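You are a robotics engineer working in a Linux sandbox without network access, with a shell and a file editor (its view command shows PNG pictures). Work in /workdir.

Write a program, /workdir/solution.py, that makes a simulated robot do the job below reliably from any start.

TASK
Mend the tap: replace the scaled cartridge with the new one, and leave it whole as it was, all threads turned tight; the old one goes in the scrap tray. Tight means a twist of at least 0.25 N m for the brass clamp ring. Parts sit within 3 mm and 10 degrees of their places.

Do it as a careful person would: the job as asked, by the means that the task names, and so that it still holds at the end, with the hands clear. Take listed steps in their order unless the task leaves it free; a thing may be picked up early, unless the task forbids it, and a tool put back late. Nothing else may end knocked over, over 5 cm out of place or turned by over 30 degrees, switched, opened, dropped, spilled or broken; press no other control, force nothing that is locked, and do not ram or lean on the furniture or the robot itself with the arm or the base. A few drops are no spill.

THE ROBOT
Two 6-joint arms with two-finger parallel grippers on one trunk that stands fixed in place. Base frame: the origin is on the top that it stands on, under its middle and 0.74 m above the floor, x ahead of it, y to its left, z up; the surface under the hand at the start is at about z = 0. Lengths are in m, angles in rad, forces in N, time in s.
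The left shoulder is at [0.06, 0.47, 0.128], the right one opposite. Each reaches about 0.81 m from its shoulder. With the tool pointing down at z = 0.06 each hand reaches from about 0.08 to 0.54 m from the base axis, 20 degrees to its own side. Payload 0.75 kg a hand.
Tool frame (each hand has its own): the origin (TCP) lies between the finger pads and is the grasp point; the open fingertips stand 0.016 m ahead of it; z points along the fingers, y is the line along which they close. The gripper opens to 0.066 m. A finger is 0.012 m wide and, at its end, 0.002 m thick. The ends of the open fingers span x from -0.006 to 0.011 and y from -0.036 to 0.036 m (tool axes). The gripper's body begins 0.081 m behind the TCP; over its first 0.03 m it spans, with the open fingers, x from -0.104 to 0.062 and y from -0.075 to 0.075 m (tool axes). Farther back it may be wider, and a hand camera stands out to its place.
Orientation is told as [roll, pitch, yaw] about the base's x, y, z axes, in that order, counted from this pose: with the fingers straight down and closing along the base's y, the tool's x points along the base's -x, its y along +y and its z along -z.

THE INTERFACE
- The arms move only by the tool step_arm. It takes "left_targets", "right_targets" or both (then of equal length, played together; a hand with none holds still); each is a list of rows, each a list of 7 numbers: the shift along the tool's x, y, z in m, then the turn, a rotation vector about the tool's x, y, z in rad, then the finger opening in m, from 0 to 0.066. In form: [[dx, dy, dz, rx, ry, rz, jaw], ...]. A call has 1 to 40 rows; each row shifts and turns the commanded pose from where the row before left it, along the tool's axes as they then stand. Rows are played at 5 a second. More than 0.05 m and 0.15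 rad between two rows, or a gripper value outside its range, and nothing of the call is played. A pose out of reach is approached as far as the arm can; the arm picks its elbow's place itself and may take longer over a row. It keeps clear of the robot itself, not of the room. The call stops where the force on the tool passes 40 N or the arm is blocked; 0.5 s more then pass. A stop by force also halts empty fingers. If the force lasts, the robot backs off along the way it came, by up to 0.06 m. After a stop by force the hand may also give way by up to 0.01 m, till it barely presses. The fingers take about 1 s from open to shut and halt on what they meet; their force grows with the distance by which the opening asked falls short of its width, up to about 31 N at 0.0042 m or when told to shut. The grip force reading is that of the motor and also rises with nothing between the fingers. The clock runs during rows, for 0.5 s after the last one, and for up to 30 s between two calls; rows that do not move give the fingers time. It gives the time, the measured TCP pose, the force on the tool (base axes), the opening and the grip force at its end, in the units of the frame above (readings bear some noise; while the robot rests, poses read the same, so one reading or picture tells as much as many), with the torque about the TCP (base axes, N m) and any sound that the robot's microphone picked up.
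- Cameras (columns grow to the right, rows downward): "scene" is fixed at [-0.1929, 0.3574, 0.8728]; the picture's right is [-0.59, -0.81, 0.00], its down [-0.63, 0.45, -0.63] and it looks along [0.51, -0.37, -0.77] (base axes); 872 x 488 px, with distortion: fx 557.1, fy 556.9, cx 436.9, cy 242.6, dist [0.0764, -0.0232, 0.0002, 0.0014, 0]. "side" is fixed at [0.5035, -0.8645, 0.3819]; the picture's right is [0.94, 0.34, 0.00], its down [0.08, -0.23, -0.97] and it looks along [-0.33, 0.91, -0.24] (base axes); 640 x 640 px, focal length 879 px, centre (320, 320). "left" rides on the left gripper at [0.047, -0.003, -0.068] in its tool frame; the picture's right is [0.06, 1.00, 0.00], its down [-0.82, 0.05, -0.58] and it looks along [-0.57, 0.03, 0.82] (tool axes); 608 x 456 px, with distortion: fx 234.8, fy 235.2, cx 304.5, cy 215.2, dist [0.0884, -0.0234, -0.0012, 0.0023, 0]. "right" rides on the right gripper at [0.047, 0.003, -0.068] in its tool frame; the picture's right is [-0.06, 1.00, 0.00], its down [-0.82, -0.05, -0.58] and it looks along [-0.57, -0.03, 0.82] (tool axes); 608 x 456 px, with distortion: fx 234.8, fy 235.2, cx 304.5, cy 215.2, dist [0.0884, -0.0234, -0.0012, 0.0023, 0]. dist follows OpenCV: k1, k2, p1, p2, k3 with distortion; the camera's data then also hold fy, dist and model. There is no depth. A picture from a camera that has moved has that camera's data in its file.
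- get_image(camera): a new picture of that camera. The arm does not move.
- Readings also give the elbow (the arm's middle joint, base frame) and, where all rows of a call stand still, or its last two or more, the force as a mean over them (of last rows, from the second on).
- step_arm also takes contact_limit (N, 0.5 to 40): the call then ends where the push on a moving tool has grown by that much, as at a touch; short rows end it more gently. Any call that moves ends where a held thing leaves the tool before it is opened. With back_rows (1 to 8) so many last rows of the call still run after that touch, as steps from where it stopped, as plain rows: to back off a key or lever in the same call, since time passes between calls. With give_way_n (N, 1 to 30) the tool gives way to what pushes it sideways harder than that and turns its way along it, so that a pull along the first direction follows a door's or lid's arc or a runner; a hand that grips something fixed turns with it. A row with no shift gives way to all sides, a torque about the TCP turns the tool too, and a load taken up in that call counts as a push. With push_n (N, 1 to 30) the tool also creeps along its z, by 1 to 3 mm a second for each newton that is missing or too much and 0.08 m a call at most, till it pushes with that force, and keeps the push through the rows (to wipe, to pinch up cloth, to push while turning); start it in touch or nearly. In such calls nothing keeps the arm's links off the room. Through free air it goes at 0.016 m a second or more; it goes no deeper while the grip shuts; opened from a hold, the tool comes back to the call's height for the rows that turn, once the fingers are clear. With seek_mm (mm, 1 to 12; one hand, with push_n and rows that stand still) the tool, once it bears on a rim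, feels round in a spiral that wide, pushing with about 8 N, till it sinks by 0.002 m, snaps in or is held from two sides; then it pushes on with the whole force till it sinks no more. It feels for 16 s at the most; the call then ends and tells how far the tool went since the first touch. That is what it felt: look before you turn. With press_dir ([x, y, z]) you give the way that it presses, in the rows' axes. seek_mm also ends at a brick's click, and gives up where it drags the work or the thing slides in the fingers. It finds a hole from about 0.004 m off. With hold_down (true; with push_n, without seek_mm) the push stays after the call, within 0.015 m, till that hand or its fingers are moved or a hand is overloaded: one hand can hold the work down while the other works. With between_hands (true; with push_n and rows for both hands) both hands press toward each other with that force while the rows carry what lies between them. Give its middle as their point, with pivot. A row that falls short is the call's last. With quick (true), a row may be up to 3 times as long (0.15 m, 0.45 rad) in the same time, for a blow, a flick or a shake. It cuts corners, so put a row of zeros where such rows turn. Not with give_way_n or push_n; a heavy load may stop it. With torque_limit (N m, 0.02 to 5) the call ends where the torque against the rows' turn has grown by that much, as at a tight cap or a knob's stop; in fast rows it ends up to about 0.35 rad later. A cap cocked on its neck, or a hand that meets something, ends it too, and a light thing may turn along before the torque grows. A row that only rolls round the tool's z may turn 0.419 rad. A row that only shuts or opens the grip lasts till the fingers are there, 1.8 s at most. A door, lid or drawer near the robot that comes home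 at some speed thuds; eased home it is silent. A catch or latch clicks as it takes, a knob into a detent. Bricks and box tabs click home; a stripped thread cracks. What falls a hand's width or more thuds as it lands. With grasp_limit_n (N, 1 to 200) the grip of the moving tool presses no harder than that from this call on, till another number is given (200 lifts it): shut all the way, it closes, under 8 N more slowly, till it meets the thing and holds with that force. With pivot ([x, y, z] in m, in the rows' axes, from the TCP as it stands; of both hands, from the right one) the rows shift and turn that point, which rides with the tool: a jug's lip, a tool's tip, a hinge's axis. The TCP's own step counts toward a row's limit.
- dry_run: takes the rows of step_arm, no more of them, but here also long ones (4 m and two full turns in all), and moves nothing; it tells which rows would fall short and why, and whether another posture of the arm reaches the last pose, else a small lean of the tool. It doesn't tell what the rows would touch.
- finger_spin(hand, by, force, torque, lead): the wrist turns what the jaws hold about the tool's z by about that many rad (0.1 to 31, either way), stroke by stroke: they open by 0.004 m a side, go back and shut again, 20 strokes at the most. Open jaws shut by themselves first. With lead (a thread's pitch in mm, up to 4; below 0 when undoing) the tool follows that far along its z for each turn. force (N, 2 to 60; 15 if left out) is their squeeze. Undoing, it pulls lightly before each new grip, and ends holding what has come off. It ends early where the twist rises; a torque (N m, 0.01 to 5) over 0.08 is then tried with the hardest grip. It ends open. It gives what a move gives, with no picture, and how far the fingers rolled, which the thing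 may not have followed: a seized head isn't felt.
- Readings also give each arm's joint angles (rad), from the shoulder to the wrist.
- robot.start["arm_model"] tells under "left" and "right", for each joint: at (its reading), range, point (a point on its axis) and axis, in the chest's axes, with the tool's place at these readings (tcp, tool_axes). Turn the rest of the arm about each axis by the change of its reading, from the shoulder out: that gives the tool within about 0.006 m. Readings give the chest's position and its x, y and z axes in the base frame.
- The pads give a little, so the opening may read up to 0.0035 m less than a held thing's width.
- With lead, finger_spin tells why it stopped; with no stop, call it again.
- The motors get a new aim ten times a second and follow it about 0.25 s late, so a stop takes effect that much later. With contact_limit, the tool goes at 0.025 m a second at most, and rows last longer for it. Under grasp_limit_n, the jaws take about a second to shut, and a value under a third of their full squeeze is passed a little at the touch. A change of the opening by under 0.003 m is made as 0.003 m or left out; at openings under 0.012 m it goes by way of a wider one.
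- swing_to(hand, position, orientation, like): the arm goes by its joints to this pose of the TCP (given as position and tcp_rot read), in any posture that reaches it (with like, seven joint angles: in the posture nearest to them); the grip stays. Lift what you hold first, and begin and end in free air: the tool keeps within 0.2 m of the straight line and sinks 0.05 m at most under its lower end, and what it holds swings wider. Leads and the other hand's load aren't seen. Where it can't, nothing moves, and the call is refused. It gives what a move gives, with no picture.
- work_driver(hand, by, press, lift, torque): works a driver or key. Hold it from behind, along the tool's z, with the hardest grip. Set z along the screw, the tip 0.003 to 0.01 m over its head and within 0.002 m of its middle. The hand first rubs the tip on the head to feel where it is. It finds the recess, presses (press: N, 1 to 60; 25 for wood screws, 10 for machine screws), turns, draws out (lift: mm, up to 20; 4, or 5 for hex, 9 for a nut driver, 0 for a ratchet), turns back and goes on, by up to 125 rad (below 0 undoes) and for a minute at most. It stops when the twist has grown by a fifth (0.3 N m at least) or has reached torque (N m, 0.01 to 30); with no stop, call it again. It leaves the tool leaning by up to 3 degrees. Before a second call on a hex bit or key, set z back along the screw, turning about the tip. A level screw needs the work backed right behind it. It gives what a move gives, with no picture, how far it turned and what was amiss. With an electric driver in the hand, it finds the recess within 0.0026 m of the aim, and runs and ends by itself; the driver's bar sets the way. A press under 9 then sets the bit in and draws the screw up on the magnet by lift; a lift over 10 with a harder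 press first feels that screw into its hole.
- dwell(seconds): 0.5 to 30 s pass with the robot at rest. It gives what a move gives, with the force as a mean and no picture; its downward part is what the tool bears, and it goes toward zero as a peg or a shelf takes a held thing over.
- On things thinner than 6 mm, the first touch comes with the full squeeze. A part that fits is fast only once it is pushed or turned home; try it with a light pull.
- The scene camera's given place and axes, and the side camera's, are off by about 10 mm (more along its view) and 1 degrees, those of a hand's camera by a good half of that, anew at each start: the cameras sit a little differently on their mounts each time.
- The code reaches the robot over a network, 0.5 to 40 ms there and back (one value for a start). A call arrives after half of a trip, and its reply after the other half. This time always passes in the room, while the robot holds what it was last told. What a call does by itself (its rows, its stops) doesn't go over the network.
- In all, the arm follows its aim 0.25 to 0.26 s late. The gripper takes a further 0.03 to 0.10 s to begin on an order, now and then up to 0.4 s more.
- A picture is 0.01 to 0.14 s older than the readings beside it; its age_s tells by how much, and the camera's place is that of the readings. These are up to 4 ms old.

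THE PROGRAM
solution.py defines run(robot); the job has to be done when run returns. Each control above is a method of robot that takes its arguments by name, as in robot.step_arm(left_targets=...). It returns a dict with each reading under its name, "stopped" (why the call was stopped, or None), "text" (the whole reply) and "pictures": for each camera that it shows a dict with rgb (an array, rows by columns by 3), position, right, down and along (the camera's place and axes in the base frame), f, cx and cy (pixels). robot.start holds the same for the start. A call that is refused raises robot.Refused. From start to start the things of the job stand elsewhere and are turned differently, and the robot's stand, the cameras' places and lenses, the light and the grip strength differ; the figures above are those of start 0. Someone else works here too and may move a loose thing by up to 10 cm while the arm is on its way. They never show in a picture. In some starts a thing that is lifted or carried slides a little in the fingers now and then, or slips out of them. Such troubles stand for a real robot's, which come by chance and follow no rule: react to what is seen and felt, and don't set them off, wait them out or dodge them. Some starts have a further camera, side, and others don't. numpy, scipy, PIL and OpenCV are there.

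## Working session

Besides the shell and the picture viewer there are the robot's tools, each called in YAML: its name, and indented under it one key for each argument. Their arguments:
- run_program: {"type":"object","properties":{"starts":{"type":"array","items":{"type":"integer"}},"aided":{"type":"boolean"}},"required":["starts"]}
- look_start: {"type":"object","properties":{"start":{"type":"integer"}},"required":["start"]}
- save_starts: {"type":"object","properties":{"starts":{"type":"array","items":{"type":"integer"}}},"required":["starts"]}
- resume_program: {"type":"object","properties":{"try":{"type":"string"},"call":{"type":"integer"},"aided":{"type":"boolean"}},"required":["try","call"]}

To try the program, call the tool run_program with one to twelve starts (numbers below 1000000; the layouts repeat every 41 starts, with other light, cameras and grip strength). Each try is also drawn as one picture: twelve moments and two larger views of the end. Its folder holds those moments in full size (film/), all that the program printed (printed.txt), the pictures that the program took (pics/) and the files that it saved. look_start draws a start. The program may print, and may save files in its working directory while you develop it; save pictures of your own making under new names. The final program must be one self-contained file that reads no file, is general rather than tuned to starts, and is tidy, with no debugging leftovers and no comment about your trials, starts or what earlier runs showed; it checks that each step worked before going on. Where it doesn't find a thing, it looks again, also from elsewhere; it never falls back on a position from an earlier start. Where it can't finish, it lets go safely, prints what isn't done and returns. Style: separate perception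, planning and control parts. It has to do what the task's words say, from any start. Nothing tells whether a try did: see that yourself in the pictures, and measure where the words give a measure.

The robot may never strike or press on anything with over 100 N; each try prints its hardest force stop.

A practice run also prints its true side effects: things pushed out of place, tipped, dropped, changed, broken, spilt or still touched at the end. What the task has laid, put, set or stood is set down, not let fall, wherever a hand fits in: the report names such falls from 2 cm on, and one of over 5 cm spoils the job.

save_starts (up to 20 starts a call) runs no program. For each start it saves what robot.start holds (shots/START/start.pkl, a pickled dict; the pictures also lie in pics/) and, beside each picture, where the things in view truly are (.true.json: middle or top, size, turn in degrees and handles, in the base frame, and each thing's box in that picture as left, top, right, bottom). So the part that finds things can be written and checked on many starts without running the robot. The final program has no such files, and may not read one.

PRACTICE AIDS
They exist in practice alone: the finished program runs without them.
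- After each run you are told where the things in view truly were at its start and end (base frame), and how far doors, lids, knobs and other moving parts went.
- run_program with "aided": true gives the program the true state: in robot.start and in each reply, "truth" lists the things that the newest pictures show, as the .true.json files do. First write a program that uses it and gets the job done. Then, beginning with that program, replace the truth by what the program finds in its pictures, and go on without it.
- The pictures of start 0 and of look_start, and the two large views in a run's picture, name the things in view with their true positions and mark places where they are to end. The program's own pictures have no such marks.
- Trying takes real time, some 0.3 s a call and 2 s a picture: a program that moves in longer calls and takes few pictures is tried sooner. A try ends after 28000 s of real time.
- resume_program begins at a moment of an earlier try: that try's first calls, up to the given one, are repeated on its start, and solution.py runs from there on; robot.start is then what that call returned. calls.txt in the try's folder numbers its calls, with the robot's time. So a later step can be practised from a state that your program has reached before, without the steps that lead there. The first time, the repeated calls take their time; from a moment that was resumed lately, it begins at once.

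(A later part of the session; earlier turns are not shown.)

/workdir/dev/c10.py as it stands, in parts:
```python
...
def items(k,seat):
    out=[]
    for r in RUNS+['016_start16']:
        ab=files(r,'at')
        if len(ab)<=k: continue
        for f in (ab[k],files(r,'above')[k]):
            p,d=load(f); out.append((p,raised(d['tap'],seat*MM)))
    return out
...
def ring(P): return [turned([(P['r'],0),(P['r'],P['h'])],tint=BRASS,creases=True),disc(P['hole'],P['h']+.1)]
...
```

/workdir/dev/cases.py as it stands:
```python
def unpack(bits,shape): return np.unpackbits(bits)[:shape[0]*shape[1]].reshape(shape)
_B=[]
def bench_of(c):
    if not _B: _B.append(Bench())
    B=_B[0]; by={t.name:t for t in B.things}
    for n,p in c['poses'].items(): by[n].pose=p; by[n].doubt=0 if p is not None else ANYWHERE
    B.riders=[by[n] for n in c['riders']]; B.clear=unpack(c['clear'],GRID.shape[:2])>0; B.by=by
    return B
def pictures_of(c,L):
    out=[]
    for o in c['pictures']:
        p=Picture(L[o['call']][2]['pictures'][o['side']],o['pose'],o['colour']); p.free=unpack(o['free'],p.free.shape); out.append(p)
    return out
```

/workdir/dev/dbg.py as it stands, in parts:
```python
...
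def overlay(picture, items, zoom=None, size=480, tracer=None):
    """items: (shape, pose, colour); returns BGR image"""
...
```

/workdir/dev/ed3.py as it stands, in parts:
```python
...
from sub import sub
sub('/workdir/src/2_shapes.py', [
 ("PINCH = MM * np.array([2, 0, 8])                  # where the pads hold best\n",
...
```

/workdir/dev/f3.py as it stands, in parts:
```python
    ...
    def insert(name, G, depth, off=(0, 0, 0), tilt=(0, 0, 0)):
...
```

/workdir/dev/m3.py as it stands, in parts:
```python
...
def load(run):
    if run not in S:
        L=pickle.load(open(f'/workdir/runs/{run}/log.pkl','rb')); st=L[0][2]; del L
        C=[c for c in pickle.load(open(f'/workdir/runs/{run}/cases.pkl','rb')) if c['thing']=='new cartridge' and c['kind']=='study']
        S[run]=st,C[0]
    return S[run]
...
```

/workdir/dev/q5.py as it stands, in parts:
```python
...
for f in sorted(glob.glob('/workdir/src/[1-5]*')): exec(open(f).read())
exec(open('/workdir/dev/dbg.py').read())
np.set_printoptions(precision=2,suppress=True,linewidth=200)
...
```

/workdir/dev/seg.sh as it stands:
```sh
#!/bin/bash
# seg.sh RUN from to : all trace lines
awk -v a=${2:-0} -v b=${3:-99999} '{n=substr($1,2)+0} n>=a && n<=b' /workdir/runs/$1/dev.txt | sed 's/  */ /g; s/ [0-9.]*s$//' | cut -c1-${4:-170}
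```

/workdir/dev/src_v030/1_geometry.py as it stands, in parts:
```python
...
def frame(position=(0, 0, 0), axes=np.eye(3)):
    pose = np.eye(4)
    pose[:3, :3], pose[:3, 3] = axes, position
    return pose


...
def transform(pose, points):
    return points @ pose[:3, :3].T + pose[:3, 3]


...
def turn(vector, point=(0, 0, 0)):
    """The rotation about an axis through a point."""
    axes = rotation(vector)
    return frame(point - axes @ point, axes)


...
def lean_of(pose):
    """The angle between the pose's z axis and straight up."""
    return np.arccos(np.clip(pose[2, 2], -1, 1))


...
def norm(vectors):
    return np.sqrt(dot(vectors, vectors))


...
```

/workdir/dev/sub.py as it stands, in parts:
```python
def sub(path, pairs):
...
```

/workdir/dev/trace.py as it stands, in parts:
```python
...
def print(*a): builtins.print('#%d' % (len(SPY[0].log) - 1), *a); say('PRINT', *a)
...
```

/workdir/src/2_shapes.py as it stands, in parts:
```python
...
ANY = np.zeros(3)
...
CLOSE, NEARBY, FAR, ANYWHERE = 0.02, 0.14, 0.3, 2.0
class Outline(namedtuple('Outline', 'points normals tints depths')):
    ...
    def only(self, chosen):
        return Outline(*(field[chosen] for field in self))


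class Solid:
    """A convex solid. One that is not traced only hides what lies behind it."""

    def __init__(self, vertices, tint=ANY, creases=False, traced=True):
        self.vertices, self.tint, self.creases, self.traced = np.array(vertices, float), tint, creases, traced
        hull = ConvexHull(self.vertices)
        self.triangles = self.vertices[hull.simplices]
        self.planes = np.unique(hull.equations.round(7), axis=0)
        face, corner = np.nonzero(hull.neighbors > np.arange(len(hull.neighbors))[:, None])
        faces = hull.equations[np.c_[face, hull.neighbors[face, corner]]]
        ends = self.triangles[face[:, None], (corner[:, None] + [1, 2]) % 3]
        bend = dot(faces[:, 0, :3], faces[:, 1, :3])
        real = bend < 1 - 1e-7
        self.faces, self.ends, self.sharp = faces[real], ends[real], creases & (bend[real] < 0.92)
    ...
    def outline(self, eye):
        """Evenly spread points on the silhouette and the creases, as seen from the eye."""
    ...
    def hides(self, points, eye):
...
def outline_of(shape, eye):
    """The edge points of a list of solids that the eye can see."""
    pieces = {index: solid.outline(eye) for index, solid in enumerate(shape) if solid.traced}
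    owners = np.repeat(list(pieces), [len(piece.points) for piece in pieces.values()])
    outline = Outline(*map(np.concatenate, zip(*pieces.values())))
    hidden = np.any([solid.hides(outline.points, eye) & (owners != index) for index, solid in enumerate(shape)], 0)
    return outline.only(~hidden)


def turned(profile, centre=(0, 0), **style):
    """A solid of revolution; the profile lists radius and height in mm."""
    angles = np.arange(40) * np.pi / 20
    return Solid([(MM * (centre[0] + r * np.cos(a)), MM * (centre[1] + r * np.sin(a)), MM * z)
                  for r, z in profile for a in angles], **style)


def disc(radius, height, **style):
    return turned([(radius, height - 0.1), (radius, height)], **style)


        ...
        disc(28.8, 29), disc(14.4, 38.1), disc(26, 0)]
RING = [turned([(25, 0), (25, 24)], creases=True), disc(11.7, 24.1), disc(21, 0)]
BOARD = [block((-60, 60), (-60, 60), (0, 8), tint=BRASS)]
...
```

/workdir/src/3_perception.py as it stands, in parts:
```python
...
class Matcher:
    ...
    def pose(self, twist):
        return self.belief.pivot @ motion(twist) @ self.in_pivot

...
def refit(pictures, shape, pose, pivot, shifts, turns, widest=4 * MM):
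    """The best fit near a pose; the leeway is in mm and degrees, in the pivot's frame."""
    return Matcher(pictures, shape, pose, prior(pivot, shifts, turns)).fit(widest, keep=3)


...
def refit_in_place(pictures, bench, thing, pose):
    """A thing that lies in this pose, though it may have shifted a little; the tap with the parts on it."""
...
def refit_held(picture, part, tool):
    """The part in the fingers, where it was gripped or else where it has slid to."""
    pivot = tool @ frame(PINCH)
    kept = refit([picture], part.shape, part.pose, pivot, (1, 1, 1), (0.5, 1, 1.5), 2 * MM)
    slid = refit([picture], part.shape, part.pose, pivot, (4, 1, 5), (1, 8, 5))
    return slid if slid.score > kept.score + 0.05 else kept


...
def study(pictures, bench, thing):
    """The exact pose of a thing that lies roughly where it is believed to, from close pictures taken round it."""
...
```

View /workdir/pics/sheet.jpg

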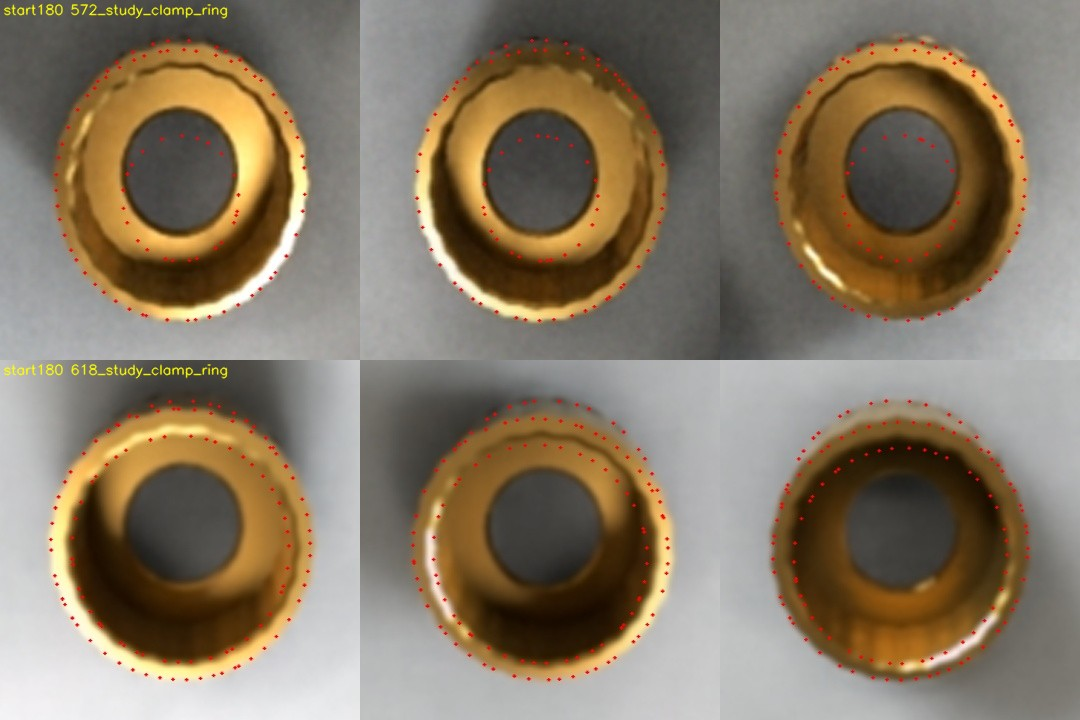

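```bash
cd /workdir && cp -r src dev/src_v032 && cat > /tmp/e1.py <<'EOF'
import sys; sys.path.insert(0,'/workdir/dev')
from sub import sub
sub('/workdir/src/2_shapes.py',[
('''    """A convex solid. One that is not traced only hides what lies behind it."""

    def __init__(self, vertices, tint=ANY, creases=False, traced=True):
        self.vertices, self.tint, self.creases, self.traced = np.array(vertices, float), tint, creases, traced
''','''    """A convex solid. One that is not traced only hides what lies behind it; a window shows that instead."""

    def __init__(self, vertices, tint=ANY, creases=False, traced=True, window=False):
        self.vertices, self.tint = np.array(vertices, float), tint
        self.creases, self.traced, self.window = creases, traced, window
'''),
('''    hidden = np.any([solid.hides(outline.points, eye) & (owners != index) for index, solid in enumerate(shape)], 0)
    return outline.only(~hidden)
''','''    behind = np.array([solid.hides(outline.points, eye) & (owners != index) for index, solid in enumerate(shape)])
    return outline.only(~behind.any(0) | behind[[solid.window for solid in shape]].any(0))
'''),
('disc(21, 0)]','disc(21, 0, window=True)]')])
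EOF
python /tmp/e1.py
cat > dev/q6.py <<'EOF'
import pickle,glob,sys
SRC=sys.argv[1]
for f in sorted(glob.glob(SRC+'/[1-5]*')): exec(open(f).read())
exec(open('/workdir/dev/cases.py').read())
for run in sorted(g for p in sys.argv[2:] for g in glob.glob('/workdir/runs/'+p)):
    try: C=pickle.load(open(run+'/cases.pkl','rb'))
    except Exception: continue
    C=[c for c in C if c['kind']=='study' and c['thing']=='clamp ring']
    if not C: continue
    L=pickle.load(open(run+'/log.pkl','rb'))
    for c in C:
        B=bench_of(c); P=pictures_of(c,L); part=B.ring; part.doubt=CLOSE
        f=study(P,B,part)
        fl=f.pose@turn(np.pi*X,part.middle)
        a,b=(refit(P,part.shape,g,g@frame(part.middle),(2,2,1),(2,2,1)) for g in (f.pose,fl))
        t=c['truth']['brass clamp ring']
        print(run[-12:],c['call'],'was %.2f lean %d'%(c['score'],np.degrees(lean_of(c['pose']))),'now %.2f lean %d'%(f.score,np.degrees(lean_of(f.pose))),'refit %.2f flipped %.2f'%(a.score,b.score),'true',t.get('tilt'),t['centre'][2],flush=True)
    del L
EOF
timeout 560 python dev/q6.py /workdir/src '03[0-2]_*' '02[5-9]_*'
```

```text
s/026_start1 239 was 0.53 lean 13 now 0.52 lean 13 refit 0.52 flipped 0.34 true 0 0.113
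s/026_start1 290 was 0.36 lean 86 now 0.36 lean 95 refit 0.34 flipped 0.33 true 0 0.113
s/026_start1 520 was 0.28 lean 88 now 0.31 lean 79 refit 0.31 flipped 0.29 true 0 0.113
s/026_start1 553 was 0.26 lean 93 now 0.31 lean 100 refit 0.33 flipped 0.27 true 0 0.113
s/026_start1 584 was 0.30 lean 95 now 0.33 lean 85 refit 0.33 flipped 0.30 true 0 0.113
s/026_start1 605 was 0.23 lean 92 now 0.38 lean 103 refit 0.36 flipped 0.31 true 0 0.113
s/026_start1 623 was 0.26 lean 89 now 0.32 lean 107 refit 0.31 flipped 0.27 true 0 0.113
s/026_start1 640 was 0.27 lean 94 now 0.33 lean 100 refit 0.33 flipped 0.30 true 0 0.113
s/026_start1 656 was 0.27 lean 91 now 0.31 lean 107 refit 0.30 flipped 0.30 true 0 0.113
s/026_start4 259 was 0.62 lean 0 now 0.62 lean 0 refit 0.61 flipped 0.37 true 0 0.117
s/026_start7 211 was 0.49 lean 0 now 0.48 lean 0 refit 0.50 flipped 0.30 true 0 0.117
s/027_start1 233 was 0.45 lean 3 now 0.45 lean 3 refit 0.45 flipped 0.41 true 1 0.182
s/027_start1 521 was 0.53 lean 0 now 0.53 lean 0 refit 0.54 flipped 0.33 true 0 0.012
/027_start10 307 was 0.64 lean 19 now 0.64 lean 19 refit 0.64 flipped 0.39 true 18 0.122
/027_start11 470 was 0.53 lean 90 now 0.53 lean 90 refit 0.53 flipped 0.52 true 90 0.029
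/027_start11 513 was 0.47 lean 90 now 0.47 lean 89 refit 0.48 flipped 0.47 true 90 0.029
/027_start11 555 was 0.48 lean 89 now 0.48 lean 90 refit 0.48 flipped 0.48 true 90 0.029
/027_start11 597 was 0.52 lean 90 now 0.51 lean 89 refit 0.51 flipped 0.50 true 90 0.029
s/027_start7 232 was 0.56 lean 9 now 0.56 lean 9 refit 0.56 flipped 0.36 true 8 0.122
031_start171 346 was 0.53 lean 0 now 0.00 lean 0 refit 0.07 flipped 0.09 true 0 0.012
031_start182 405 was 0.56 lean 0 now 0.56 lean 0 refit 0.56 flipped 0.34 true 0 0.012
032_start165 641 was 0.44 lean 174 now 0.44 lean 5 refit 0.44 flipped 0.40 true 179 0.013
032_start165 715 was 0.54 lean 3 now 0.54 lean 3 refit 0.54 flipped 0.32 true 0 0.012
032_start168 613 was 0.40 lean 175 now 0.42 lean 0 refit 0.42 flipped 0.39 true 180 0.012
032_start168 688 was 0.55 lean 0 now 0.55 lean 0 refit 0.56 flipped 0.35 true 0 0.012
032_start174 571 was 0.48 lean 0 now 0.48 lean 0 refit 0.48 flipped 0.43 true 180 0.012
032_start174 620 was 0.49 lean 0 now 0.49 lean 0 refit 0.50 flipped 0.45 true 180 0.012
032_start180 572 was 0.43 lean 0 now 0.43 lean 0 refit 0.42 flipped 0.39 true 180 0.012
032_start180 618 was 0.45 lean 175 now 0.42 lean 176 refit 0.41 flipped 0.41 true 180 0.012
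```

```bash
cd /workdir && grep -n "def overlay" -A22 dev/dbg.py; cat > dev/q7.py <<'EOF'
import pickle,glob,sys
for f in sorted(glob.glob('/workdir/src/[1-5]*')): exec(open(f).read())
exec(open('/workdir/dev/cases.py').read()); exec(open('/workdir/dev/dbg.py').read())
rows=[]
for run,call in (('032_start174',571),('032_start168',613),('032_start165',641)):
    run='/workdir/runs/'+run
    C=[c for c in pickle.load(open(run+'/cases.pkl','rb')) if c['kind']=='study' and c['call']==call]
    L=pickle.load(open(run+'/log.pkl','rb'))
    for c in C:
        B=bench_of(c); P=pictures_of(c,L); part=B.ring
        g=frame(transform(c['pose'],part.middle)*[1,1,0])@part.rests[2]
        f=refit(P,part.shape,g,g@frame(part.middle),(2,2,1),(1,1,1))
        print(f.score,transform(f.pose,part.middle))
        rows.append(np.hstack([overlay(p,[(part.shape,f.pose,(0,0,255))],True,400) for p in P[:4]]))
    del L
cv2.imwrite('/workdir/pics/sheet.jpg',np.vstack(rows))
EOF
python dev/q7.py
```

```text
2:def overlay(picture, items, zoom=None, size=480, tracer=None):
3-    """items: (shape, pose, colour); returns BGR image"""
4-    im = np.clip(picture.colours * 190, 0, 255).astype(np.uint8)[..., ::-1].copy()
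5-    im[picture.free == 0] = im[picture.free == 0] * 0.8 + np.array([25, 0, 0])
6-    allp = []
7-    for shape, pose, col in items:
8-        tr = finger_outline if isinstance(shape, float) else outline_of
9-        o = tr(shape, transform(inverse(pose), picture.eye)); allp.append((picture.project(transform(pose, o.points)), col))
10-    x0 = y0 = 0; k = 1
11-    if zoom:
12-        P = allp[-1][0]; P = P[(P[:, 0] > 0) & (P[:, 0] < 608) & (P[:, 1] > 0) & (P[:, 1] < 456)] if zoom is True else np.array(zoom)
13-        if len(P) == 0: P = np.array([[0, 0], [607, 455]])
14-        c = (P.min(0) + P.max(0)) / 2; r = max(np.ptp(P, axis=0).max() / 2 + 14, 30); k = size / (2 * r); x0, y0 = c - r
15-        im = cv2.warpAffine(im, np.array([[k, 0, -k * x0], [0, k, -k * y0]]), (size, size), flags=cv2.INTER_CUBIC)
16-    for P, col in allp:
17-        for u in (P - [x0, y0]) * k:
18-            if np.abs(u).max() < 5000: cv2.circle(im, tuple(np.int32(np.round(u * 8))), 9, col, -1, cv2.LINE_AA, 3)
19-    return im
20-def fmt(T):
21-    return '[%s mm, lean %s, yaw %.1f]' % ((T[:3, 3] * 1000).round(1), np.degrees(np.arcsin(T[:2, 2])).round(1), np.degrees(yaw_of(T)))
22-def tws(T):
23-    v = twist_of(T); return '%s mm %s deg' % ((v[:3] * 1000).round(1), np.degrees(v[3:]).round(2))
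0.4240760724690027 [ 0.1404 -0.0906  0.0132]
0.38406699358151375 [ 0.1757 -0.1054  0.0128]
0.3780102432169067 [ 0.1446 -0.0912  0.0129]
```

View /workdir/pics/sheet.jpg

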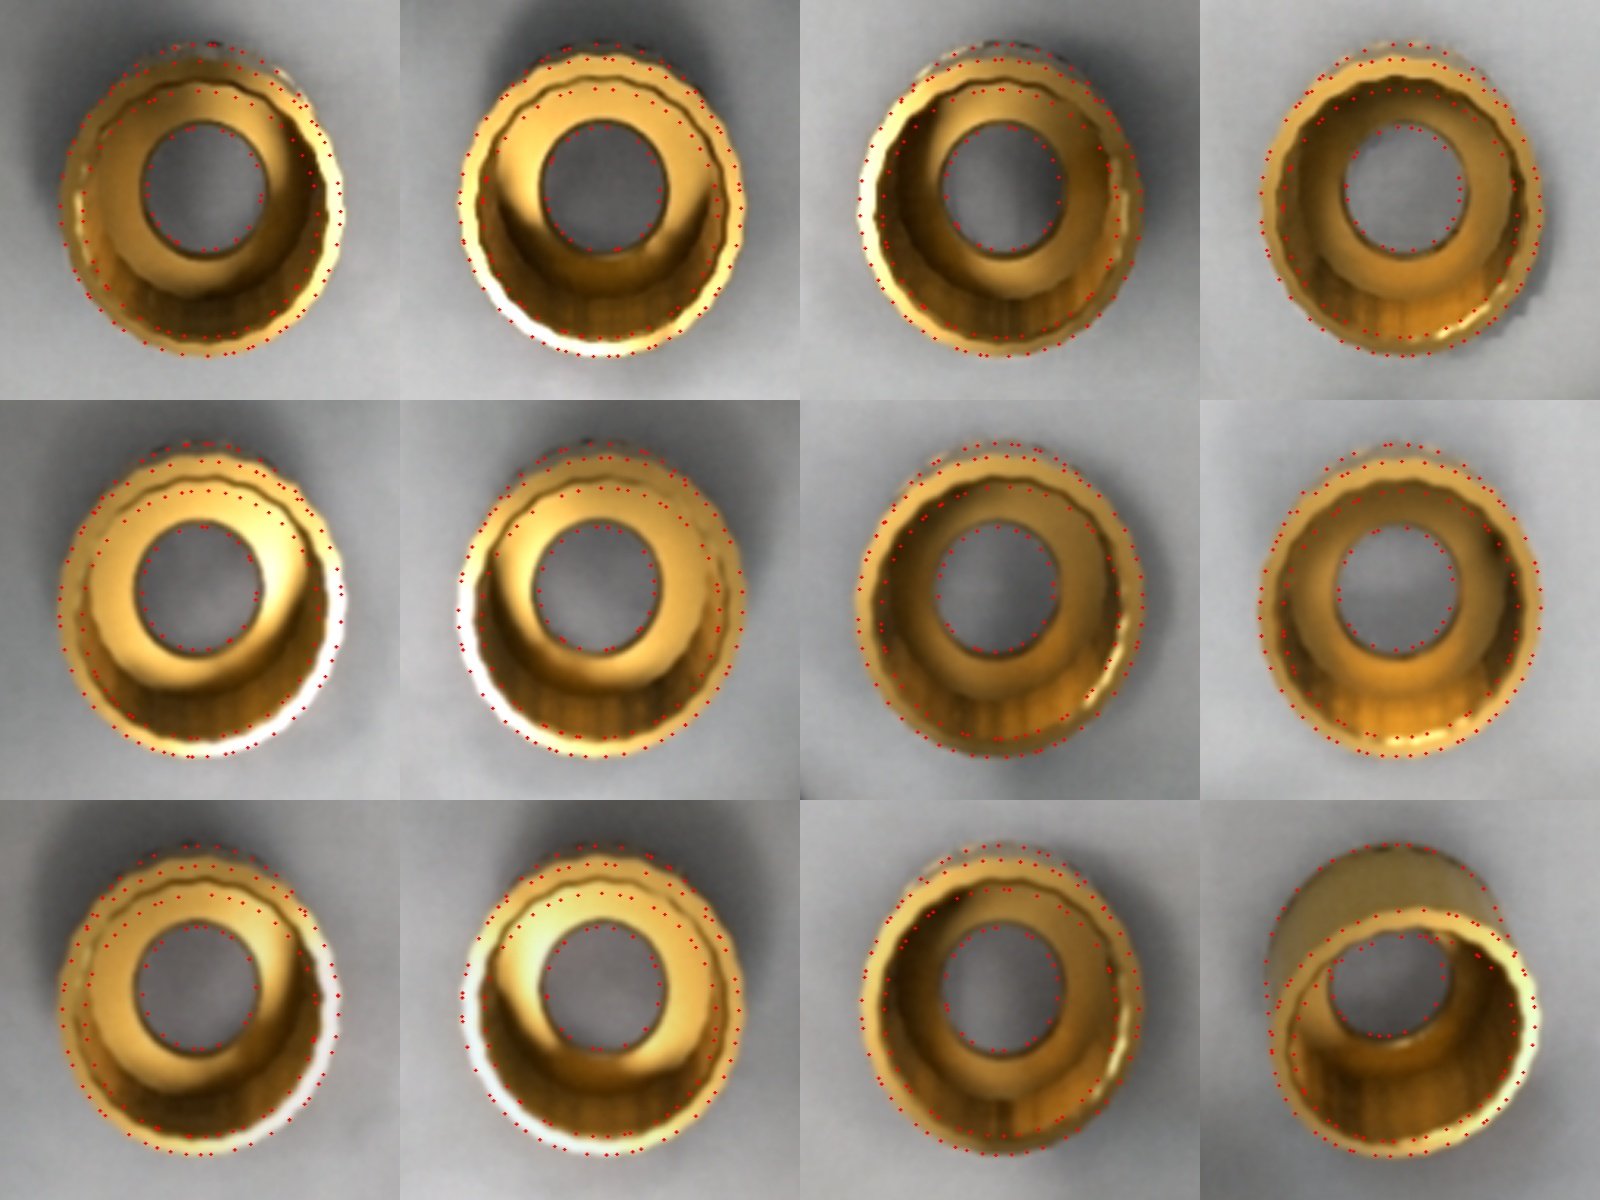

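```bash
cd /workdir && cat > dev/q7.py <<'EOF'
import pickle,glob,sys
for f in sorted(glob.glob('/workdir/src/[1-5]*')): exec(open(f).read())
exec(open('/workdir/dev/cases.py').read()); exec(open('/workdir/dev/dbg.py').read())
S=[];U=[]
for run,call,inv in (('032_start174',571,1),('032_start174',620,1),('032_start168',613,1),('032_start165',641,1),('032_start180',572,1),('032_start180',618,1),('032_start165',715,0),('032_start168',688,0),('031_start182',405,0)):
    run='/workdir/runs/'+run
    C=[c for c in pickle.load(open(run+'/cases.pkl','rb')) if c['kind']=='study' and c['call']==call]
    L=pickle.load(open(run+'/log.pkl','rb'))
    for c in C:
        B=bench_of(c); P=pictures_of(c,L); part=B.ring
        (S if inv else U).append((P,frame(transform(c['pose'],part.middle)*[1,1,0])))
    del L
def sc(shape,cases,rest):
    return np.array([refit(P,shape,g@part.rests[rest],g@part.rests[rest]@frame(part.middle),(2,2,1),(1,1,1)).score for P,g in cases])
for R,mouth,hole,z in [(25,21,11.7,24.1),(25,22,11.7,24.1),(25,22.5,11.7,24.1),(25,23,11.7,24.1),(25,22.5,12.1,24.1),(25,22.5,12.5,24.1),(25,22.5,12.2,23),(25,22.5,12.2,22),(25.4,22.5,12.1,24.1)]:
    shape=[turned([(R, 0), (R, 24)], creases=True), disc(hole, z), disc(mouth, 0,window=True)]
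    print(R,mouth,hole,z,'inv',sc(shape,S,2).round(2),'as up',sc(shape,S,0).round(2),'| up',sc(shape,U,0).round(2),'as inv',sc(shape,U,2).round(2),flush=True)
EOF
python dev/q7.py
```

```text
25 21 11.7 24.1 inv [0.42 0.44 0.38 0.38 0.38 0.38] as up [0.47 0.49 0.42 0.37 0.42 0.38] | up [0.51 0.56 0.57] as inv [0.3  0.35 0.34]
25 22 11.7 24.1 inv [0.54 0.57 0.51 0.48 0.48 0.43] as up [0.47 0.49 0.42 0.37 0.42 0.38] | up [0.51 0.56 0.57] as inv [0.29 0.35 0.34]
25 22.5 11.7 24.1 inv [0.59 0.61 0.53 0.49 0.51 0.44] as up [0.47 0.49 0.42 0.37 0.42 0.38] | up [0.51 0.56 0.57] as inv [0.27 0.34 0.32]
25 23 11.7 24.1 inv [0.51 0.51 0.47 0.47 0.47 0.4 ] as up [0.47 0.49 0.42 0.37 0.42 0.38] | up [0.51 0.56 0.57] as inv [0.27 0.33 0.32]
25 22.5 12.1 24.1 inv [0.63 0.66 0.56 0.5  0.55 0.46] as up [0.46 0.49 0.41 0.37 0.43 0.38] | up [0.6  0.6  0.65] as inv [0.28 0.33 0.32]
25 22.5 12.5 24.1 inv [0.61 0.63 0.54 0.49 0.53 0.48] as up [0.46 0.48 0.4  0.37 0.43 0.38] | up [0.54 0.57 0.6 ] as inv [0.28 0.33 0.32]
25 22.5 12.2 23 inv [0.62 0.64 0.54 0.49 0.53 0.46] as up [0.47 0.48 0.42 0.39 0.42 0.38] | up [0.61 0.59 0.65] as inv [0.27 0.34 0.32]
25 22.5 12.2 22 inv [0.61 0.64 0.52 0.49 0.51 0.46] as up [0.58 0.6  0.52 0.46 0.51 0.48] | up [0.52 0.61 0.64] as inv [0.27 0.34 0.32]
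25.4 22.5 12.1 24.1 inv [0.67 0.73 0.66 0.62 0.61 0.52] as up [0.53 0.58 0.54 0.52 0.54 0.49] | up [0.51 0.65 0.52] as inv [0.26 0.32 0.29]
```

```bash
cd /workdir && python - <<'EOF'
s=open('dev/q7.py').read()
s=s[:s.index('for R,mouth')]+'''
for R,R2,mouth,hole,z in [(25.4,25,22.4,12.1,24.1),(25.6,25,22.4,12.1,24.1),(25.4,24.7,22.4,12.1,24.1),(25.2,25.2,22.4,12.1,24.1),(25.4,25,22.4,12.2,24.1),(25.4,25.2,22.4,12.2,24.1)]:
    shape=[turned([(R, 0), (R2, 24)], creases=True), disc(hole, z), disc(mouth, 0,window=True)]
    print(R,R2,mouth,hole,z,'inv',sc(shape,S,2).round(2),'as up',sc(shape,S,0).round(2),'| up',sc(shape,U,0).round(2),'as inv',sc(shape,U,2).round(2),flush=True)
'''
open('dev/q7.py','w').write(s)
EOF
python dev/q7.py
```

```text
25.4 25 22.4 12.1 24.1 inv [0.65 0.7  0.63 0.59 0.61 0.5 ] as up [0.45 0.5  0.4  0.39 0.41 0.4 ] | up [0.59 0.58 0.64] as inv [0.26 0.32 0.29]
25.6 25 22.4 12.1 24.1 inv [0.59 0.64 0.6  0.6  0.6  0.46] as up [0.45 0.5  0.41 0.39 0.41 0.42] | up [0.61 0.56 0.63] as inv [0.23 0.34 0.26]
25.4 24.7 22.4 12.1 24.1 inv [0.65 0.69 0.64 0.59 0.61 0.5 ] as up [0.37 0.4  0.33 0.28 0.35 0.31] | up [0.66 0.6  0.69] as inv [0.25 0.33 0.28]
25.2 25.2 22.4 12.1 24.1 inv [0.65 0.7  0.61 0.56 0.58 0.49] as up [0.52 0.56 0.48 0.45 0.49 0.45] | up [0.54 0.59 0.59] as inv [0.29 0.32 0.31]
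25.4 25 22.4 12.2 24.1 inv [0.65 0.7  0.64 0.6  0.61 0.5 ] as up [0.46 0.5  0.4  0.39 0.41 0.4 ] | up [0.6  0.59 0.66] as inv [0.25 0.33 0.28]
25.4 25.2 22.4 12.2 24.1 inv [0.65 0.69 0.63 0.6  0.61 0.51] as up [0.52 0.57 0.47 0.45 0.47 0.47] | up [0.54 0.58 0.6 ] as inv [0.26 0.32 0.29]
```

```bash
cd /workdir && python - <<'EOF'
import sys; sys.path.insert(0,'/workdir/dev')
from sub import sub
sub('/workdir/src/2_shapes.py',[('RING = [turned([(25, 0), (25, 24)], creases=True), disc(11.7, 24.1), disc(21, 0, window=True)]','RING = [turned([(25.4, 0), (24.7, 24)], creases=True), disc(12.1, 24.1), disc(22.4, 0, window=True)]')])
EOF
cat > dev/q8.py <<'EOF'
import pickle,glob,sys
for f in sorted(glob.glob('/workdir/src/[1-5]*')): exec(open(f).read())
exec(open('/workdir/dev/cases.py').read())
np.set_printoptions(precision=1,suppress=True,linewidth=200)
for run in sorted(g for p in sys.argv[1:] for g in glob.glob('/workdir/runs/'+p)):
    C=pickle.load(open(run+'/cases.pkl','rb')); L=pickle.load(open(run+'/log.pkl','rb')); out=[]
    for c in C:
        B=bench_of(c)
        if c['kind']=='refit_held' and c['thing']=='clamp ring':
            f=refit_held(pictures_of(c,L)[0],B.ring,*c['args'])
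        elif c['kind']=='refit_in_place' and (c['thing']=='clamp ring' or c['thing']=='tap' and c['riders'][-1:]==['clamp ring']):
            f=refit_in_place(pictures_of(c,L),B,B.by[c['thing']],*c['args'])
        else: continue
        m=B.ring.middle if c['thing']!='tap' else np.array([0,0,.12])
        out.append('%s %.2f>%.2f %s'%('held' if 'held' in c['kind'] else c['thing'][:3],c['score'],f.score,1000*(transform(f.pose,m)-transform(c['pose'],m))))
    print(run[-3:],' | '.join(out),flush=True)
    del L
EOF
(timeout 500 python dev/q8.py '030_start1[234]*' > /tmp/q8.txt &) ; timeout 560 python dev/q6.py /workdir/src '03[0-2]_*' '027_*' 026_start4 026_start7; cat /tmp/q8.txt
```

```text
s/026_start4 259 was 0.62 lean 0 now 0.66 lean 0 refit 0.65 flipped 0.31 true 0 0.117
s/026_start7 211 was 0.49 lean 0 now 0.62 lean 0 refit 0.63 flipped 0.27 true 0 0.117
s/027_start1 233 was 0.45 lean 3 now 0.61 lean 179 refit 0.61 flipped 0.38 true 1 0.182
s/027_start1 521 was 0.53 lean 0 now 0.67 lean 0 refit 0.67 flipped 0.31 true 0 0.012
/027_start10 307 was 0.64 lean 19 now 0.72 lean 18 refit 0.72 flipped 0.31 true 18 0.122
/027_start11 470 was 0.53 lean 90 now 0.56 lean 89 refit 0.56 flipped 0.50 true 90 0.029
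/027_start11 513 was 0.47 lean 90 now 0.50 lean 89 refit 0.50 flipped 0.44 true 90 0.029
/027_start11 555 was 0.48 lean 89 now 0.51 lean 89 refit 0.51 flipped 0.44 true 90 0.029
/027_start11 597 was 0.52 lean 90 now 0.54 lean 89 refit 0.53 flipped 0.47 true 90 0.029
s/027_start7 232 was 0.56 lean 9 now 0.71 lean 7 refit 0.72 flipped 0.27 true 8 0.122
031_start171 346 was 0.53 lean 0 now 0.68 lean 0 refit 0.67 flipped 0.24 true 0 0.012
031_start182 405 was 0.56 lean 0 now 0.70 lean 0 refit 0.69 flipped 0.30 true 0 0.012
032_start165 641 was 0.44 lean 174 now 0.60 lean 179 refit 0.60 flipped 0.31 true 179 0.013
032_start165 715 was 0.54 lean 3 now 0.66 lean 0 refit 0.66 flipped 0.28 true 0 0.012
032_start168 613 was 0.40 lean 175 now 0.64 lean 179 refit 0.64 flipped 0.36 true 180 0.012
032_start168 688 was 0.55 lean 0 now 0.61 lean 0 refit 0.61 flipped 0.34 true 0 0.012
032_start174 571 was 0.48 lean 0 now 0.66 lean 179 refit 0.66 flipped 0.39 true 180 0.012
032_start174 620 was 0.49 lean 0 now 0.69 lean 179 refit 0.69 flipped 0.40 true 180 0.012
032_start180 572 was 0.43 lean 0 now 0.62 lean 179 refit 0.61 flipped 0.37 true 180 0.012
032_start180 618 was 0.45 lean 175 now 0.50 lean 179 refit 0.49 flipped 0.32 true 180 0.012
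126 tap 0.68>0.68 [-0.3  0.2 -0.1] | tap 0.62>0.56 [-0.7  0.6 -0.5] | held 0.63>0.61 [-0.  -0.6  0. ] | cla 0.60>0.73 [ 0.3 -0.   0.2] | cla 0.59>0.72 [-0.5  0.4 -0.5] | cla 0.61>0.60 [-0.7 -0.3 -0.3] | held 0.63>0.61 [ 0.7  0.3 -0.2] | tap 0.65>0.60 [ 0.7 -0.1 -0.1] | tap 0.68>0.61 [-0.2  0.6 -0.1] | tap 0.65>0.53 [ 0.1 -0.2  0.6] | tap 0.76>0.76 [0.1 0.  0. ]
128 tap 0.63>0.60 [-0.2  0.3 -0. ] | tap 0.54>0.49 [-0.5  0.8 -0.4] | held 0.54>0.66 [ 0.4 -0.5 -0. ] | cla 0.55>0.67 [ 0.3 -0.  -0. ] | cla 0.58>0.65 [-0.6 -0.3 -0.8] | cla 0.50>0.56 [-0.7 -0.6 -0.4] | held 0.55>0.59 [0.6 0.1 0. ] | tap 0.65>0.66 [ 0.5  0.1 -0.1] | tap 0.60>0.61 [ 0.   0.5 -0.4] | tap 0.59>0.55 [-0.   0.6 -0.3] | tap 0.69>0.68 [0.  0.1 0.1]
135 tap 0.62>0.60 [-0.3  0.3 -0.1] | tap 0.54>0.49 [-0.6  0.6 -0.5] | held 0.50>0.61 [ 0.5 -0.4 -0.1] | cla 0.53>0.72 [-0.3  0.2  0.8] | cla 0.49>0.55 [0.3 0.4 0.8] | cla 0.56>0.51 [-0.4 -0.7 -0.3] | held 0.62>0.50 [0.1 0.  0.1] | tap 0.64>0.62 [ 0.4  0.1 -0. ] | tap 0.63>0.60 [-0.1  0.5 -0.4] | tap 0.58>0.50 [-0.   0.5 -0.1] | tap 0.73>0.73 [ 0.4  0.1 -0.1]
138 tap 0.63>0.58 [ 0.1 -0.4  0. ] | tap 0.56>0.45 [ 0.1 -0.5 -0. ] | held 0.57>0.64 [ 0.7  0.  -0. ] | cla 0.54>0.74 [-0.5 -0.1  1.3] | cla 0.51>0.65 [0.1 0.2 0.6] | cla 0.57>0.56 [ 0.3 -0.7 -0.3] | held 0.63>0.52 [-0.1  0.   0.1] | tap 0.66>0.67 [-0.7  0.1 -0.2] | tap 0.61>0.64 [-0.6 -0.3 -0.2] | tap 0.55>0.53 [-0.5 -0.4 -0.1] | tap 0.76>0.72 [ 0.  -0.   0.2]
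141 tap 0.58>0.54 [ 0.1 -0.5 -0.2] | tap 0.55>0.46 [-0.   0.4  0.6] | held 0.56>0.54 [ 0.5  0.4 -0. ] | cla 0.60>0.57 [ 0.7  0.4 -0.9] | cla 0.53>0.72 [-0.4  0.2  1.1] | cla 0.44>0.61 [ 0.4  0.2 -0.1] | held 0.67>0.62 [-0.6  0.1  0. ] | tap 0.69>0.63 [-0.6  0.1 -0.1] | tap 0.64>0.65 [-0.2 -0.3  0.1] | tap 0.56>0.54 [-0.6 -0.5 -0.1] | tap 0.75>0.71 [ 0.  -0.   0.6]
144 tap 0.56>0.58 [-0.  -0.5 -0.1] | tap 0.53>0.47 [-0.1 -0.6 -0.2] | held 0.70>0.63 [ 0.1  0.7 -0.1] | cla 0.67>0.68 [ 0.2  0.8 -0.9] | cla 0.52>0.76 [-0.5 -0.1  0.9] | cla 0.51>0.62 [ 0.9 -0.1 -0.4] | held 0.67>0.58 [-0.6  0.4 -0. ] | tap 0.69>0.72 [-0.2  0.1  0.1] | tap 0.62>0.62 [-0.4 -0.4 -0.1] | tap 0.58>0.55 [-0.5 -0.7 -0.4] | tap 0.72>0.67 [0.1 0.  0.3]
146 tap 0.62>0.64 [-0.  -0.4  0. ] | tap 0.54>0.50 [ 0.1 -0.7 -0.2] | held 0.64>0.61 [ 0.6  0.4 -0. ] | cla 0.53>0.57 [ 0.6  0.5 -0.5] | cla 0.54>0.61 [ 0.4 -0.   0.2] | cla 0.51>0.57 [ 0.5 -0.8 -0.5] | held 0.67>0.56 [-0.5  0.5 -0.1] | tap 0.67>0.66 [-0.6  0.5 -0.5] | tap 0.67>0.67 [-0.6 -0.3 -0.2] | tap 0.60>0.57 [-0.6 -0.5 -0.4] | tap 0.74>0.72 [0.2 0.  0.3]
149 tap 0.67>0.66 [-0.4  0.4 -0.1] | tap 0.58>0.53 [-0.7  0.7 -0.6] | held 0.57>0.65 [ 0.5 -0.5 -0. ] | cla 0.53>0.70 [ 0.6 -0.1 -0.2] | cla 0.53>0.67 [-0.4  0.  -0.1] | cla 0.54>0.59 [-0.5 -0.7 -0.4] | held 0.63>0.62 [ 0.7  0.3 -0.1] | tap 0.71>0.66 [0.5 0.1 0. ] | tap 0.67>0.73 [-0.1  0.5 -0.2] | tap 0.60>0.56 [-0.2  0.7 -0.3] | tap 0.75>0.73 [ 0.1 -0.   0.1]
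```

```bash
cd /workdir && cat > dev/q9.py <<'EOF'
import pickle,glob,sys
for f in sorted(glob.glob('/workdir/src/[1-5]*')): exec(open(f).read())
exec(open('/workdir/dev/cases.py').read())
np.set_printoptions(precision=2,suppress=True,linewidth=200)
K=[]
for run in sorted(g for p in ['030_start1[24][68]','030_start135'] for g in glob.glob('/workdir/runs/'+p)):
    C=pickle.load(open(run+'/cases.pkl','rb')); L=pickle.load(open(run+'/log.pkl','rb'))
    for c in C:
        if c['thing']=='clamp ring' and c['kind'] in('refit_held','refit_in_place') or c['kind']=='refit_in_place' and c['thing']=='tap' and c['riders'][-1:]==['clamp ring']:
            K.append((c,pictures_of(c,L)))
    del L
S=[];U=[]
for run,call,inv in (('032_start174',571,1),('032_start168',613,1),('032_start180',618,1),('032_start165',715,0),('032_start168',688,0)):
    run='/workdir/runs/'+run
    C=[c for c in pickle.load(open(run+'/cases.pkl','rb')) if c['kind']=='study' and c['call']==call]
    L=pickle.load(open(run+'/log.pkl','rb'))
    for c in C:
        B=bench_of(c); P=pictures_of(c,L); part=B.ring
        (S if inv else U).append((P,frame(transform(c['pose'],part.middle)*[1,1,0])))
    del L
def sc(shape,cases,rest):
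    return np.array([refit(P,shape,g@part.rests[rest],g@part.rests[rest]@frame(part.middle),(2,2,1),(1,1,1)).score for P,g in cases])
tail=[disc(12.1,24.1),disc(22.4,0,window=True)]
for name,shape in [('old',[turned([(25,0),(25,24)],creases=True),disc(11.7,24.1),disc(21,0)]),
    ('25',[turned([(25,0),(25,24)],creases=True)]+tail),
    ('taper',[turned([(25.4,0),(24.7,24)],creases=True)]+tail),
    ('25.3 25',[turned([(25.3,0),(25,24)],creases=True)]+tail),
    ('ch .6',[turned([(25.3,0),(25.3,23.4),(24.7,24)]),disc(24.7,24.1),disc(25.3,0)]+tail),
    ('ch 1',[turned([(25.3,0),(25.3,23),(24.3,24)]),disc(24.3,24.1),disc(25.3,0)]+tail),
    ('ch 1.3',[turned([(25.3,0),(25.3,22.7),(24,24)]),disc(24,24.1),disc(25.3,0)]+tail),
    ]:
    R={}
    for c,P in K:
        B=bench_of(c); B.ring.shape=shape
        if c['kind']=='refit_held': f=refit_held(P[0],B.ring,*c['args'])
        else: f=refit_in_place(P,B,B.by[c['thing']],*c['args'])
        m=B.ring.middle if c['thing']!='tap' else np.array([0,0,.12])
        R.setdefault(c['kind'][6:8]+c['thing'][:3],[]).append((f.score,1000*norm((transform(f.pose,m)-transform(c['pose'],m))[:2])))
    print(name,{k:np.mean(v,0) for k,v in R.items()},'inv',sc(shape,S,2),'as up',sc(shape,S,0),'| up',sc(shape,U,0),'as inv',sc(shape,U,2),flush=True)
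EOF
python dev/q9.py; dev/seg.sh 027_start1 205 240 200
```

```text
old {'intap': array([0.64, 0.  ]), 'hecla': array([0.6, 0. ]), 'incla': array([0.55, 0.  ])} inv [0.41 0.37 0.41] as up [0.47 0.42 0.38] | up [0.51 0.56] as inv [0.33 0.39]
25 {'intap': array([0.64, 0.05]), 'hecla': array([0.59, 0.13]), 'incla': array([0.59, 0.28])} inv [0.61 0.56 0.45] as up [0.46 0.41 0.38] | up [0.6 0.6] as inv [0.28 0.34]
taper {'intap': array([0.61, 0.52]), 'hecla': array([0.59, 0.61]), 'incla': array([0.62, 0.61])} inv [0.65 0.64 0.5 ] as up [0.37 0.33 0.31] | up [0.66 0.6 ] as inv [0.25 0.33]
25.3 25 {'intap': array([0.62, 0.21]), 'hecla': array([0.58, 0.45]), 'incla': array([0.59, 0.39])} inv [0.66 0.63 0.5 ] as up [0.45 0.4  0.4 ] | up [0.59 0.58] as inv [0.27 0.31]
ch .6 {'intap': array([0.62, 0.39]), 'hecla': array([0.66, 0.59]), 'incla': array([0.64, 0.52])} inv [0.62 0.59 0.49] as up [0.47 0.43 0.41] | up [0.62 0.61] as inv [0.31 0.34]
ch 1 {'intap': array([0.6 , 0.32]), 'hecla': array([0.68, 0.37]), 'incla': array([0.64, 0.51])} inv [0.61 0.59 0.49] as up [0.34 0.33 0.32] | up [0.51 0.6 ] as inv [0.3  0.34]
ch 1.3 {'intap': array([0.55, 0.19]), 'hecla': array([0.67, 0.21]), 'incla': array([0.59, 0.56])} inv [0.61 0.59 0.48] as up [0.34 0.32 0.29] | up [0.44 0.52] as inv [0.3  0.34]
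#213 rummage_on_table clamp ring 0.60 moved [ 33.9 -91.3 1.6] yaw 81.2 tilt 173.3 lean 173.3 yaw 81.2 | true@183 [0.27, 0.044, 0.182] d=[ 92 58 -168] yaw 163.0 tilt 1
#213 rummage_on_tap clamp ring 0.39 moved [ -52.9 -139. 109.5] yaw -53.7 tilt 70.3 lean 70.3 yaw -53.7 | true@183 [0.27, 0.044, 0.182] d=[ 5 10 -60] yaw 163.0 tilt 1
#213 locate clamp ring 0.60 moved [ 33.9 -91.3 1.6] yaw 81.2 tilt 173.3 lean 173.3 yaw 81.2 | true@183 [0.27, 0.044, 0.182] d=[ 92 58 -168] yaw 163.0 tilt 1
#213 _study clamp ring t=381
#233 rummage_on_table clamp ring 0.47 moved [-0.1 1.6 -0.9] yaw -21.9 tilt 171.7 lean 4.2 yaw -0.6 | true@183 [0.27, 0.044, 0.182] d=[ 92 59 -169] yaw 163.0 tilt 1
#233 locate clamp ring 0.47 moved [-0.1 1.6 -0.9] yaw -21.9 tilt 171.7 lean 4.2 yaw -0.6 | true@183 [0.27, 0.044, 0.182] d=[ 92 59 -169] yaw 163.0 tilt 1
#233 study clamp ring 0.45 moved [-0.4 1.5 -0.6] yaw -74.3 tilt 170.3 lean 3.1 yaw -2.1 | true@183 [0.27, 0.044, 0.182] d=[ 91 59 -169] yaw 163.0 tilt 1
#233 scrap scaled cartridge t=426
#233 _study scrap tray t=426
```

```bash
cd /workdir && sed -i 's/turned(\[(25.4, 0), (24.7, 24)\]/turned([(25.1, 0), (24.8, 24)]/' src/2_shapes.py && grep -n "^RING" src/2_shapes.py && (timeout 500 python dev/q8.py '030_start1[23]*' > /tmp/q8.txt &) ; cd /workdir; timeout 560 python dev/q6.py /workdir/src '03[0-2]_*' '027_*' ; cat /tmp/q8.txt
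```

```text
196:RING = [turned([(25.1, 0), (24.8, 24)], creases=True), disc(12.1, 24.1), disc(22.4, 0, window=True)]
s/027_start1 233 was 0.45 lean 3 now 0.56 lean 178 refit 0.55 flipped 0.41 true 1 0.182
s/027_start1 521 was 0.53 lean 0 now 0.70 lean 0 refit 0.69 flipped 0.33 true 0 0.012
/027_start10 307 was 0.64 lean 19 now 0.72 lean 18 refit 0.72 flipped 0.35 true 18 0.122
/027_start11 470 was 0.53 lean 90 now 0.53 lean 89 refit 0.53 flipped 0.50 true 90 0.029
/027_start11 513 was 0.47 lean 90 now 0.48 lean 89 refit 0.47 flipped 0.44 true 90 0.029
/027_start11 555 was 0.48 lean 89 now 0.49 lean 90 refit 0.49 flipped 0.45 true 90 0.029
/027_start11 597 was 0.52 lean 90 now 0.52 lean 89 refit 0.51 flipped 0.48 true 90 0.029
s/027_start7 232 was 0.56 lean 9 now 0.69 lean 8 refit 0.69 flipped 0.31 true 8 0.122
031_start171 346 was 0.53 lean 0 now 0.22 lean 175 refit 0.23 flipped 0.62 true 0 0.012
031_start182 405 was 0.56 lean 0 now 0.69 lean 0 refit 0.69 flipped 0.32 true 0 0.012
032_start165 641 was 0.44 lean 174 now 0.54 lean 178 refit 0.54 flipped 0.36 true 179 0.013
032_start165 715 was 0.54 lean 3 now 0.66 lean 0 refit 0.66 flipped 0.30 true 0 0.012
032_start168 613 was 0.40 lean 175 now 0.59 lean 178 refit 0.60 flipped 0.36 true 180 0.012
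032_start168 688 was 0.55 lean 0 now 0.59 lean 0 refit 0.59 flipped 0.33 true 0 0.012
032_start174 571 was 0.48 lean 0 now 0.65 lean 179 refit 0.65 flipped 0.39 true 180 0.012
032_start174 620 was 0.49 lean 0 now 0.68 lean 179 refit 0.68 flipped 0.43 true 180 0.012
032_start180 572 was 0.43 lean 0 now 0.58 lean 179 refit 0.58 flipped 0.40 true 180 0.012
032_start180 618 was 0.45 lean 175 now 0.48 lean 178 refit 0.48 flipped 0.32 true 180 0.012
126 tap 0.68>0.68 [-0.2  0.2 -0. ] | tap 0.62>0.56 [-0.1 -0.   0.3] | held 0.63>0.61 [-0.  -0.3  0.3] | cla 0.60>0.71 [ 0.2 -0.   0.1] | cla 0.59>0.64 [-0.4  0.3 -0.4] | cla 0.61>0.57 [-0.4 -0.4 -0. ] | held 0.63>0.60 [-0.1 -0.   0.4] | tap 0.65>0.65 [0.1 0.  0. ] | tap 0.68>0.63 [-0.2  0.3 -0. ] | tap 0.65>0.59 [ 0.  -0.2  0.4] | tap 0.76>0.75 [0. 0. 0.]
128 tap 0.63>0.61 [-0.1  0.1 -0. ] | tap 0.54>0.45 [-0.6  1.  -0.6] | held 0.54>0.63 [ 0.3 -0.4  0.1] | cla 0.55>0.68 [ 0.3 -0.1 -0.2] | cla 0.58>0.65 [-0.6 -0.3 -0.9] | cla 0.50>0.45 [0.2 0.2 0.5] | held 0.55>0.56 [-0.1 -0.1  0.4] | tap 0.65>0.64 [ 0.3  0.1 -0. ] | tap 0.60>0.59 [ 0.   0.3 -0.1] | tap 0.59>0.54 [-0.   0.4 -0.1] | tap 0.69>0.68 [0. 0. 0.]
135 tap 0.62>0.61 [-0.1  0.1 -0.1] | tap 0.54>0.48 [-0.1  0.2 -0. ] | held 0.50>0.60 [ 0.3 -0.3  0.1] | cla 0.53>0.73 [-0.2  0.1  0.5] | cla 0.49>0.54 [0.2 0.3 0.6] | cla 0.56>0.50 [-0.5 -0.6 -0.2] | held 0.62>0.55 [-0.1 -0.   0.3] | tap 0.64>0.63 [0.2 0.1 0. ] | tap 0.63>0.60 [-0.   0.2 -0.1] | tap 0.58>0.51 [0.  0.1 0.1] | tap 0.73>0.70 [ 0.4  0.1 -0.1]
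138 tap 0.63>0.59 [ 0.1 -0.1  0.2] | tap 0.56>0.47 [-0.   0.3  0.4] | held 0.57>0.61 [0.5 0.1 0.1] | cla 0.54>0.74 [-0.3 -0.   0.9] | cla 0.51>0.62 [0.  0.2 0.4] | cla 0.57>0.53 [ 0.4 -0.8 -0.4] | held 0.63>0.57 [ 0.1 -0.   0.3] | tap 0.66>0.64 [-0.3  0.2  0. ] | tap 0.61>0.63 [-0.6 -0.2 -0.2] | tap 0.55>0.52 [-0.5 -0.2 -0.2] | tap 0.76>0.72 [ 0.  -0.   0.2]
```

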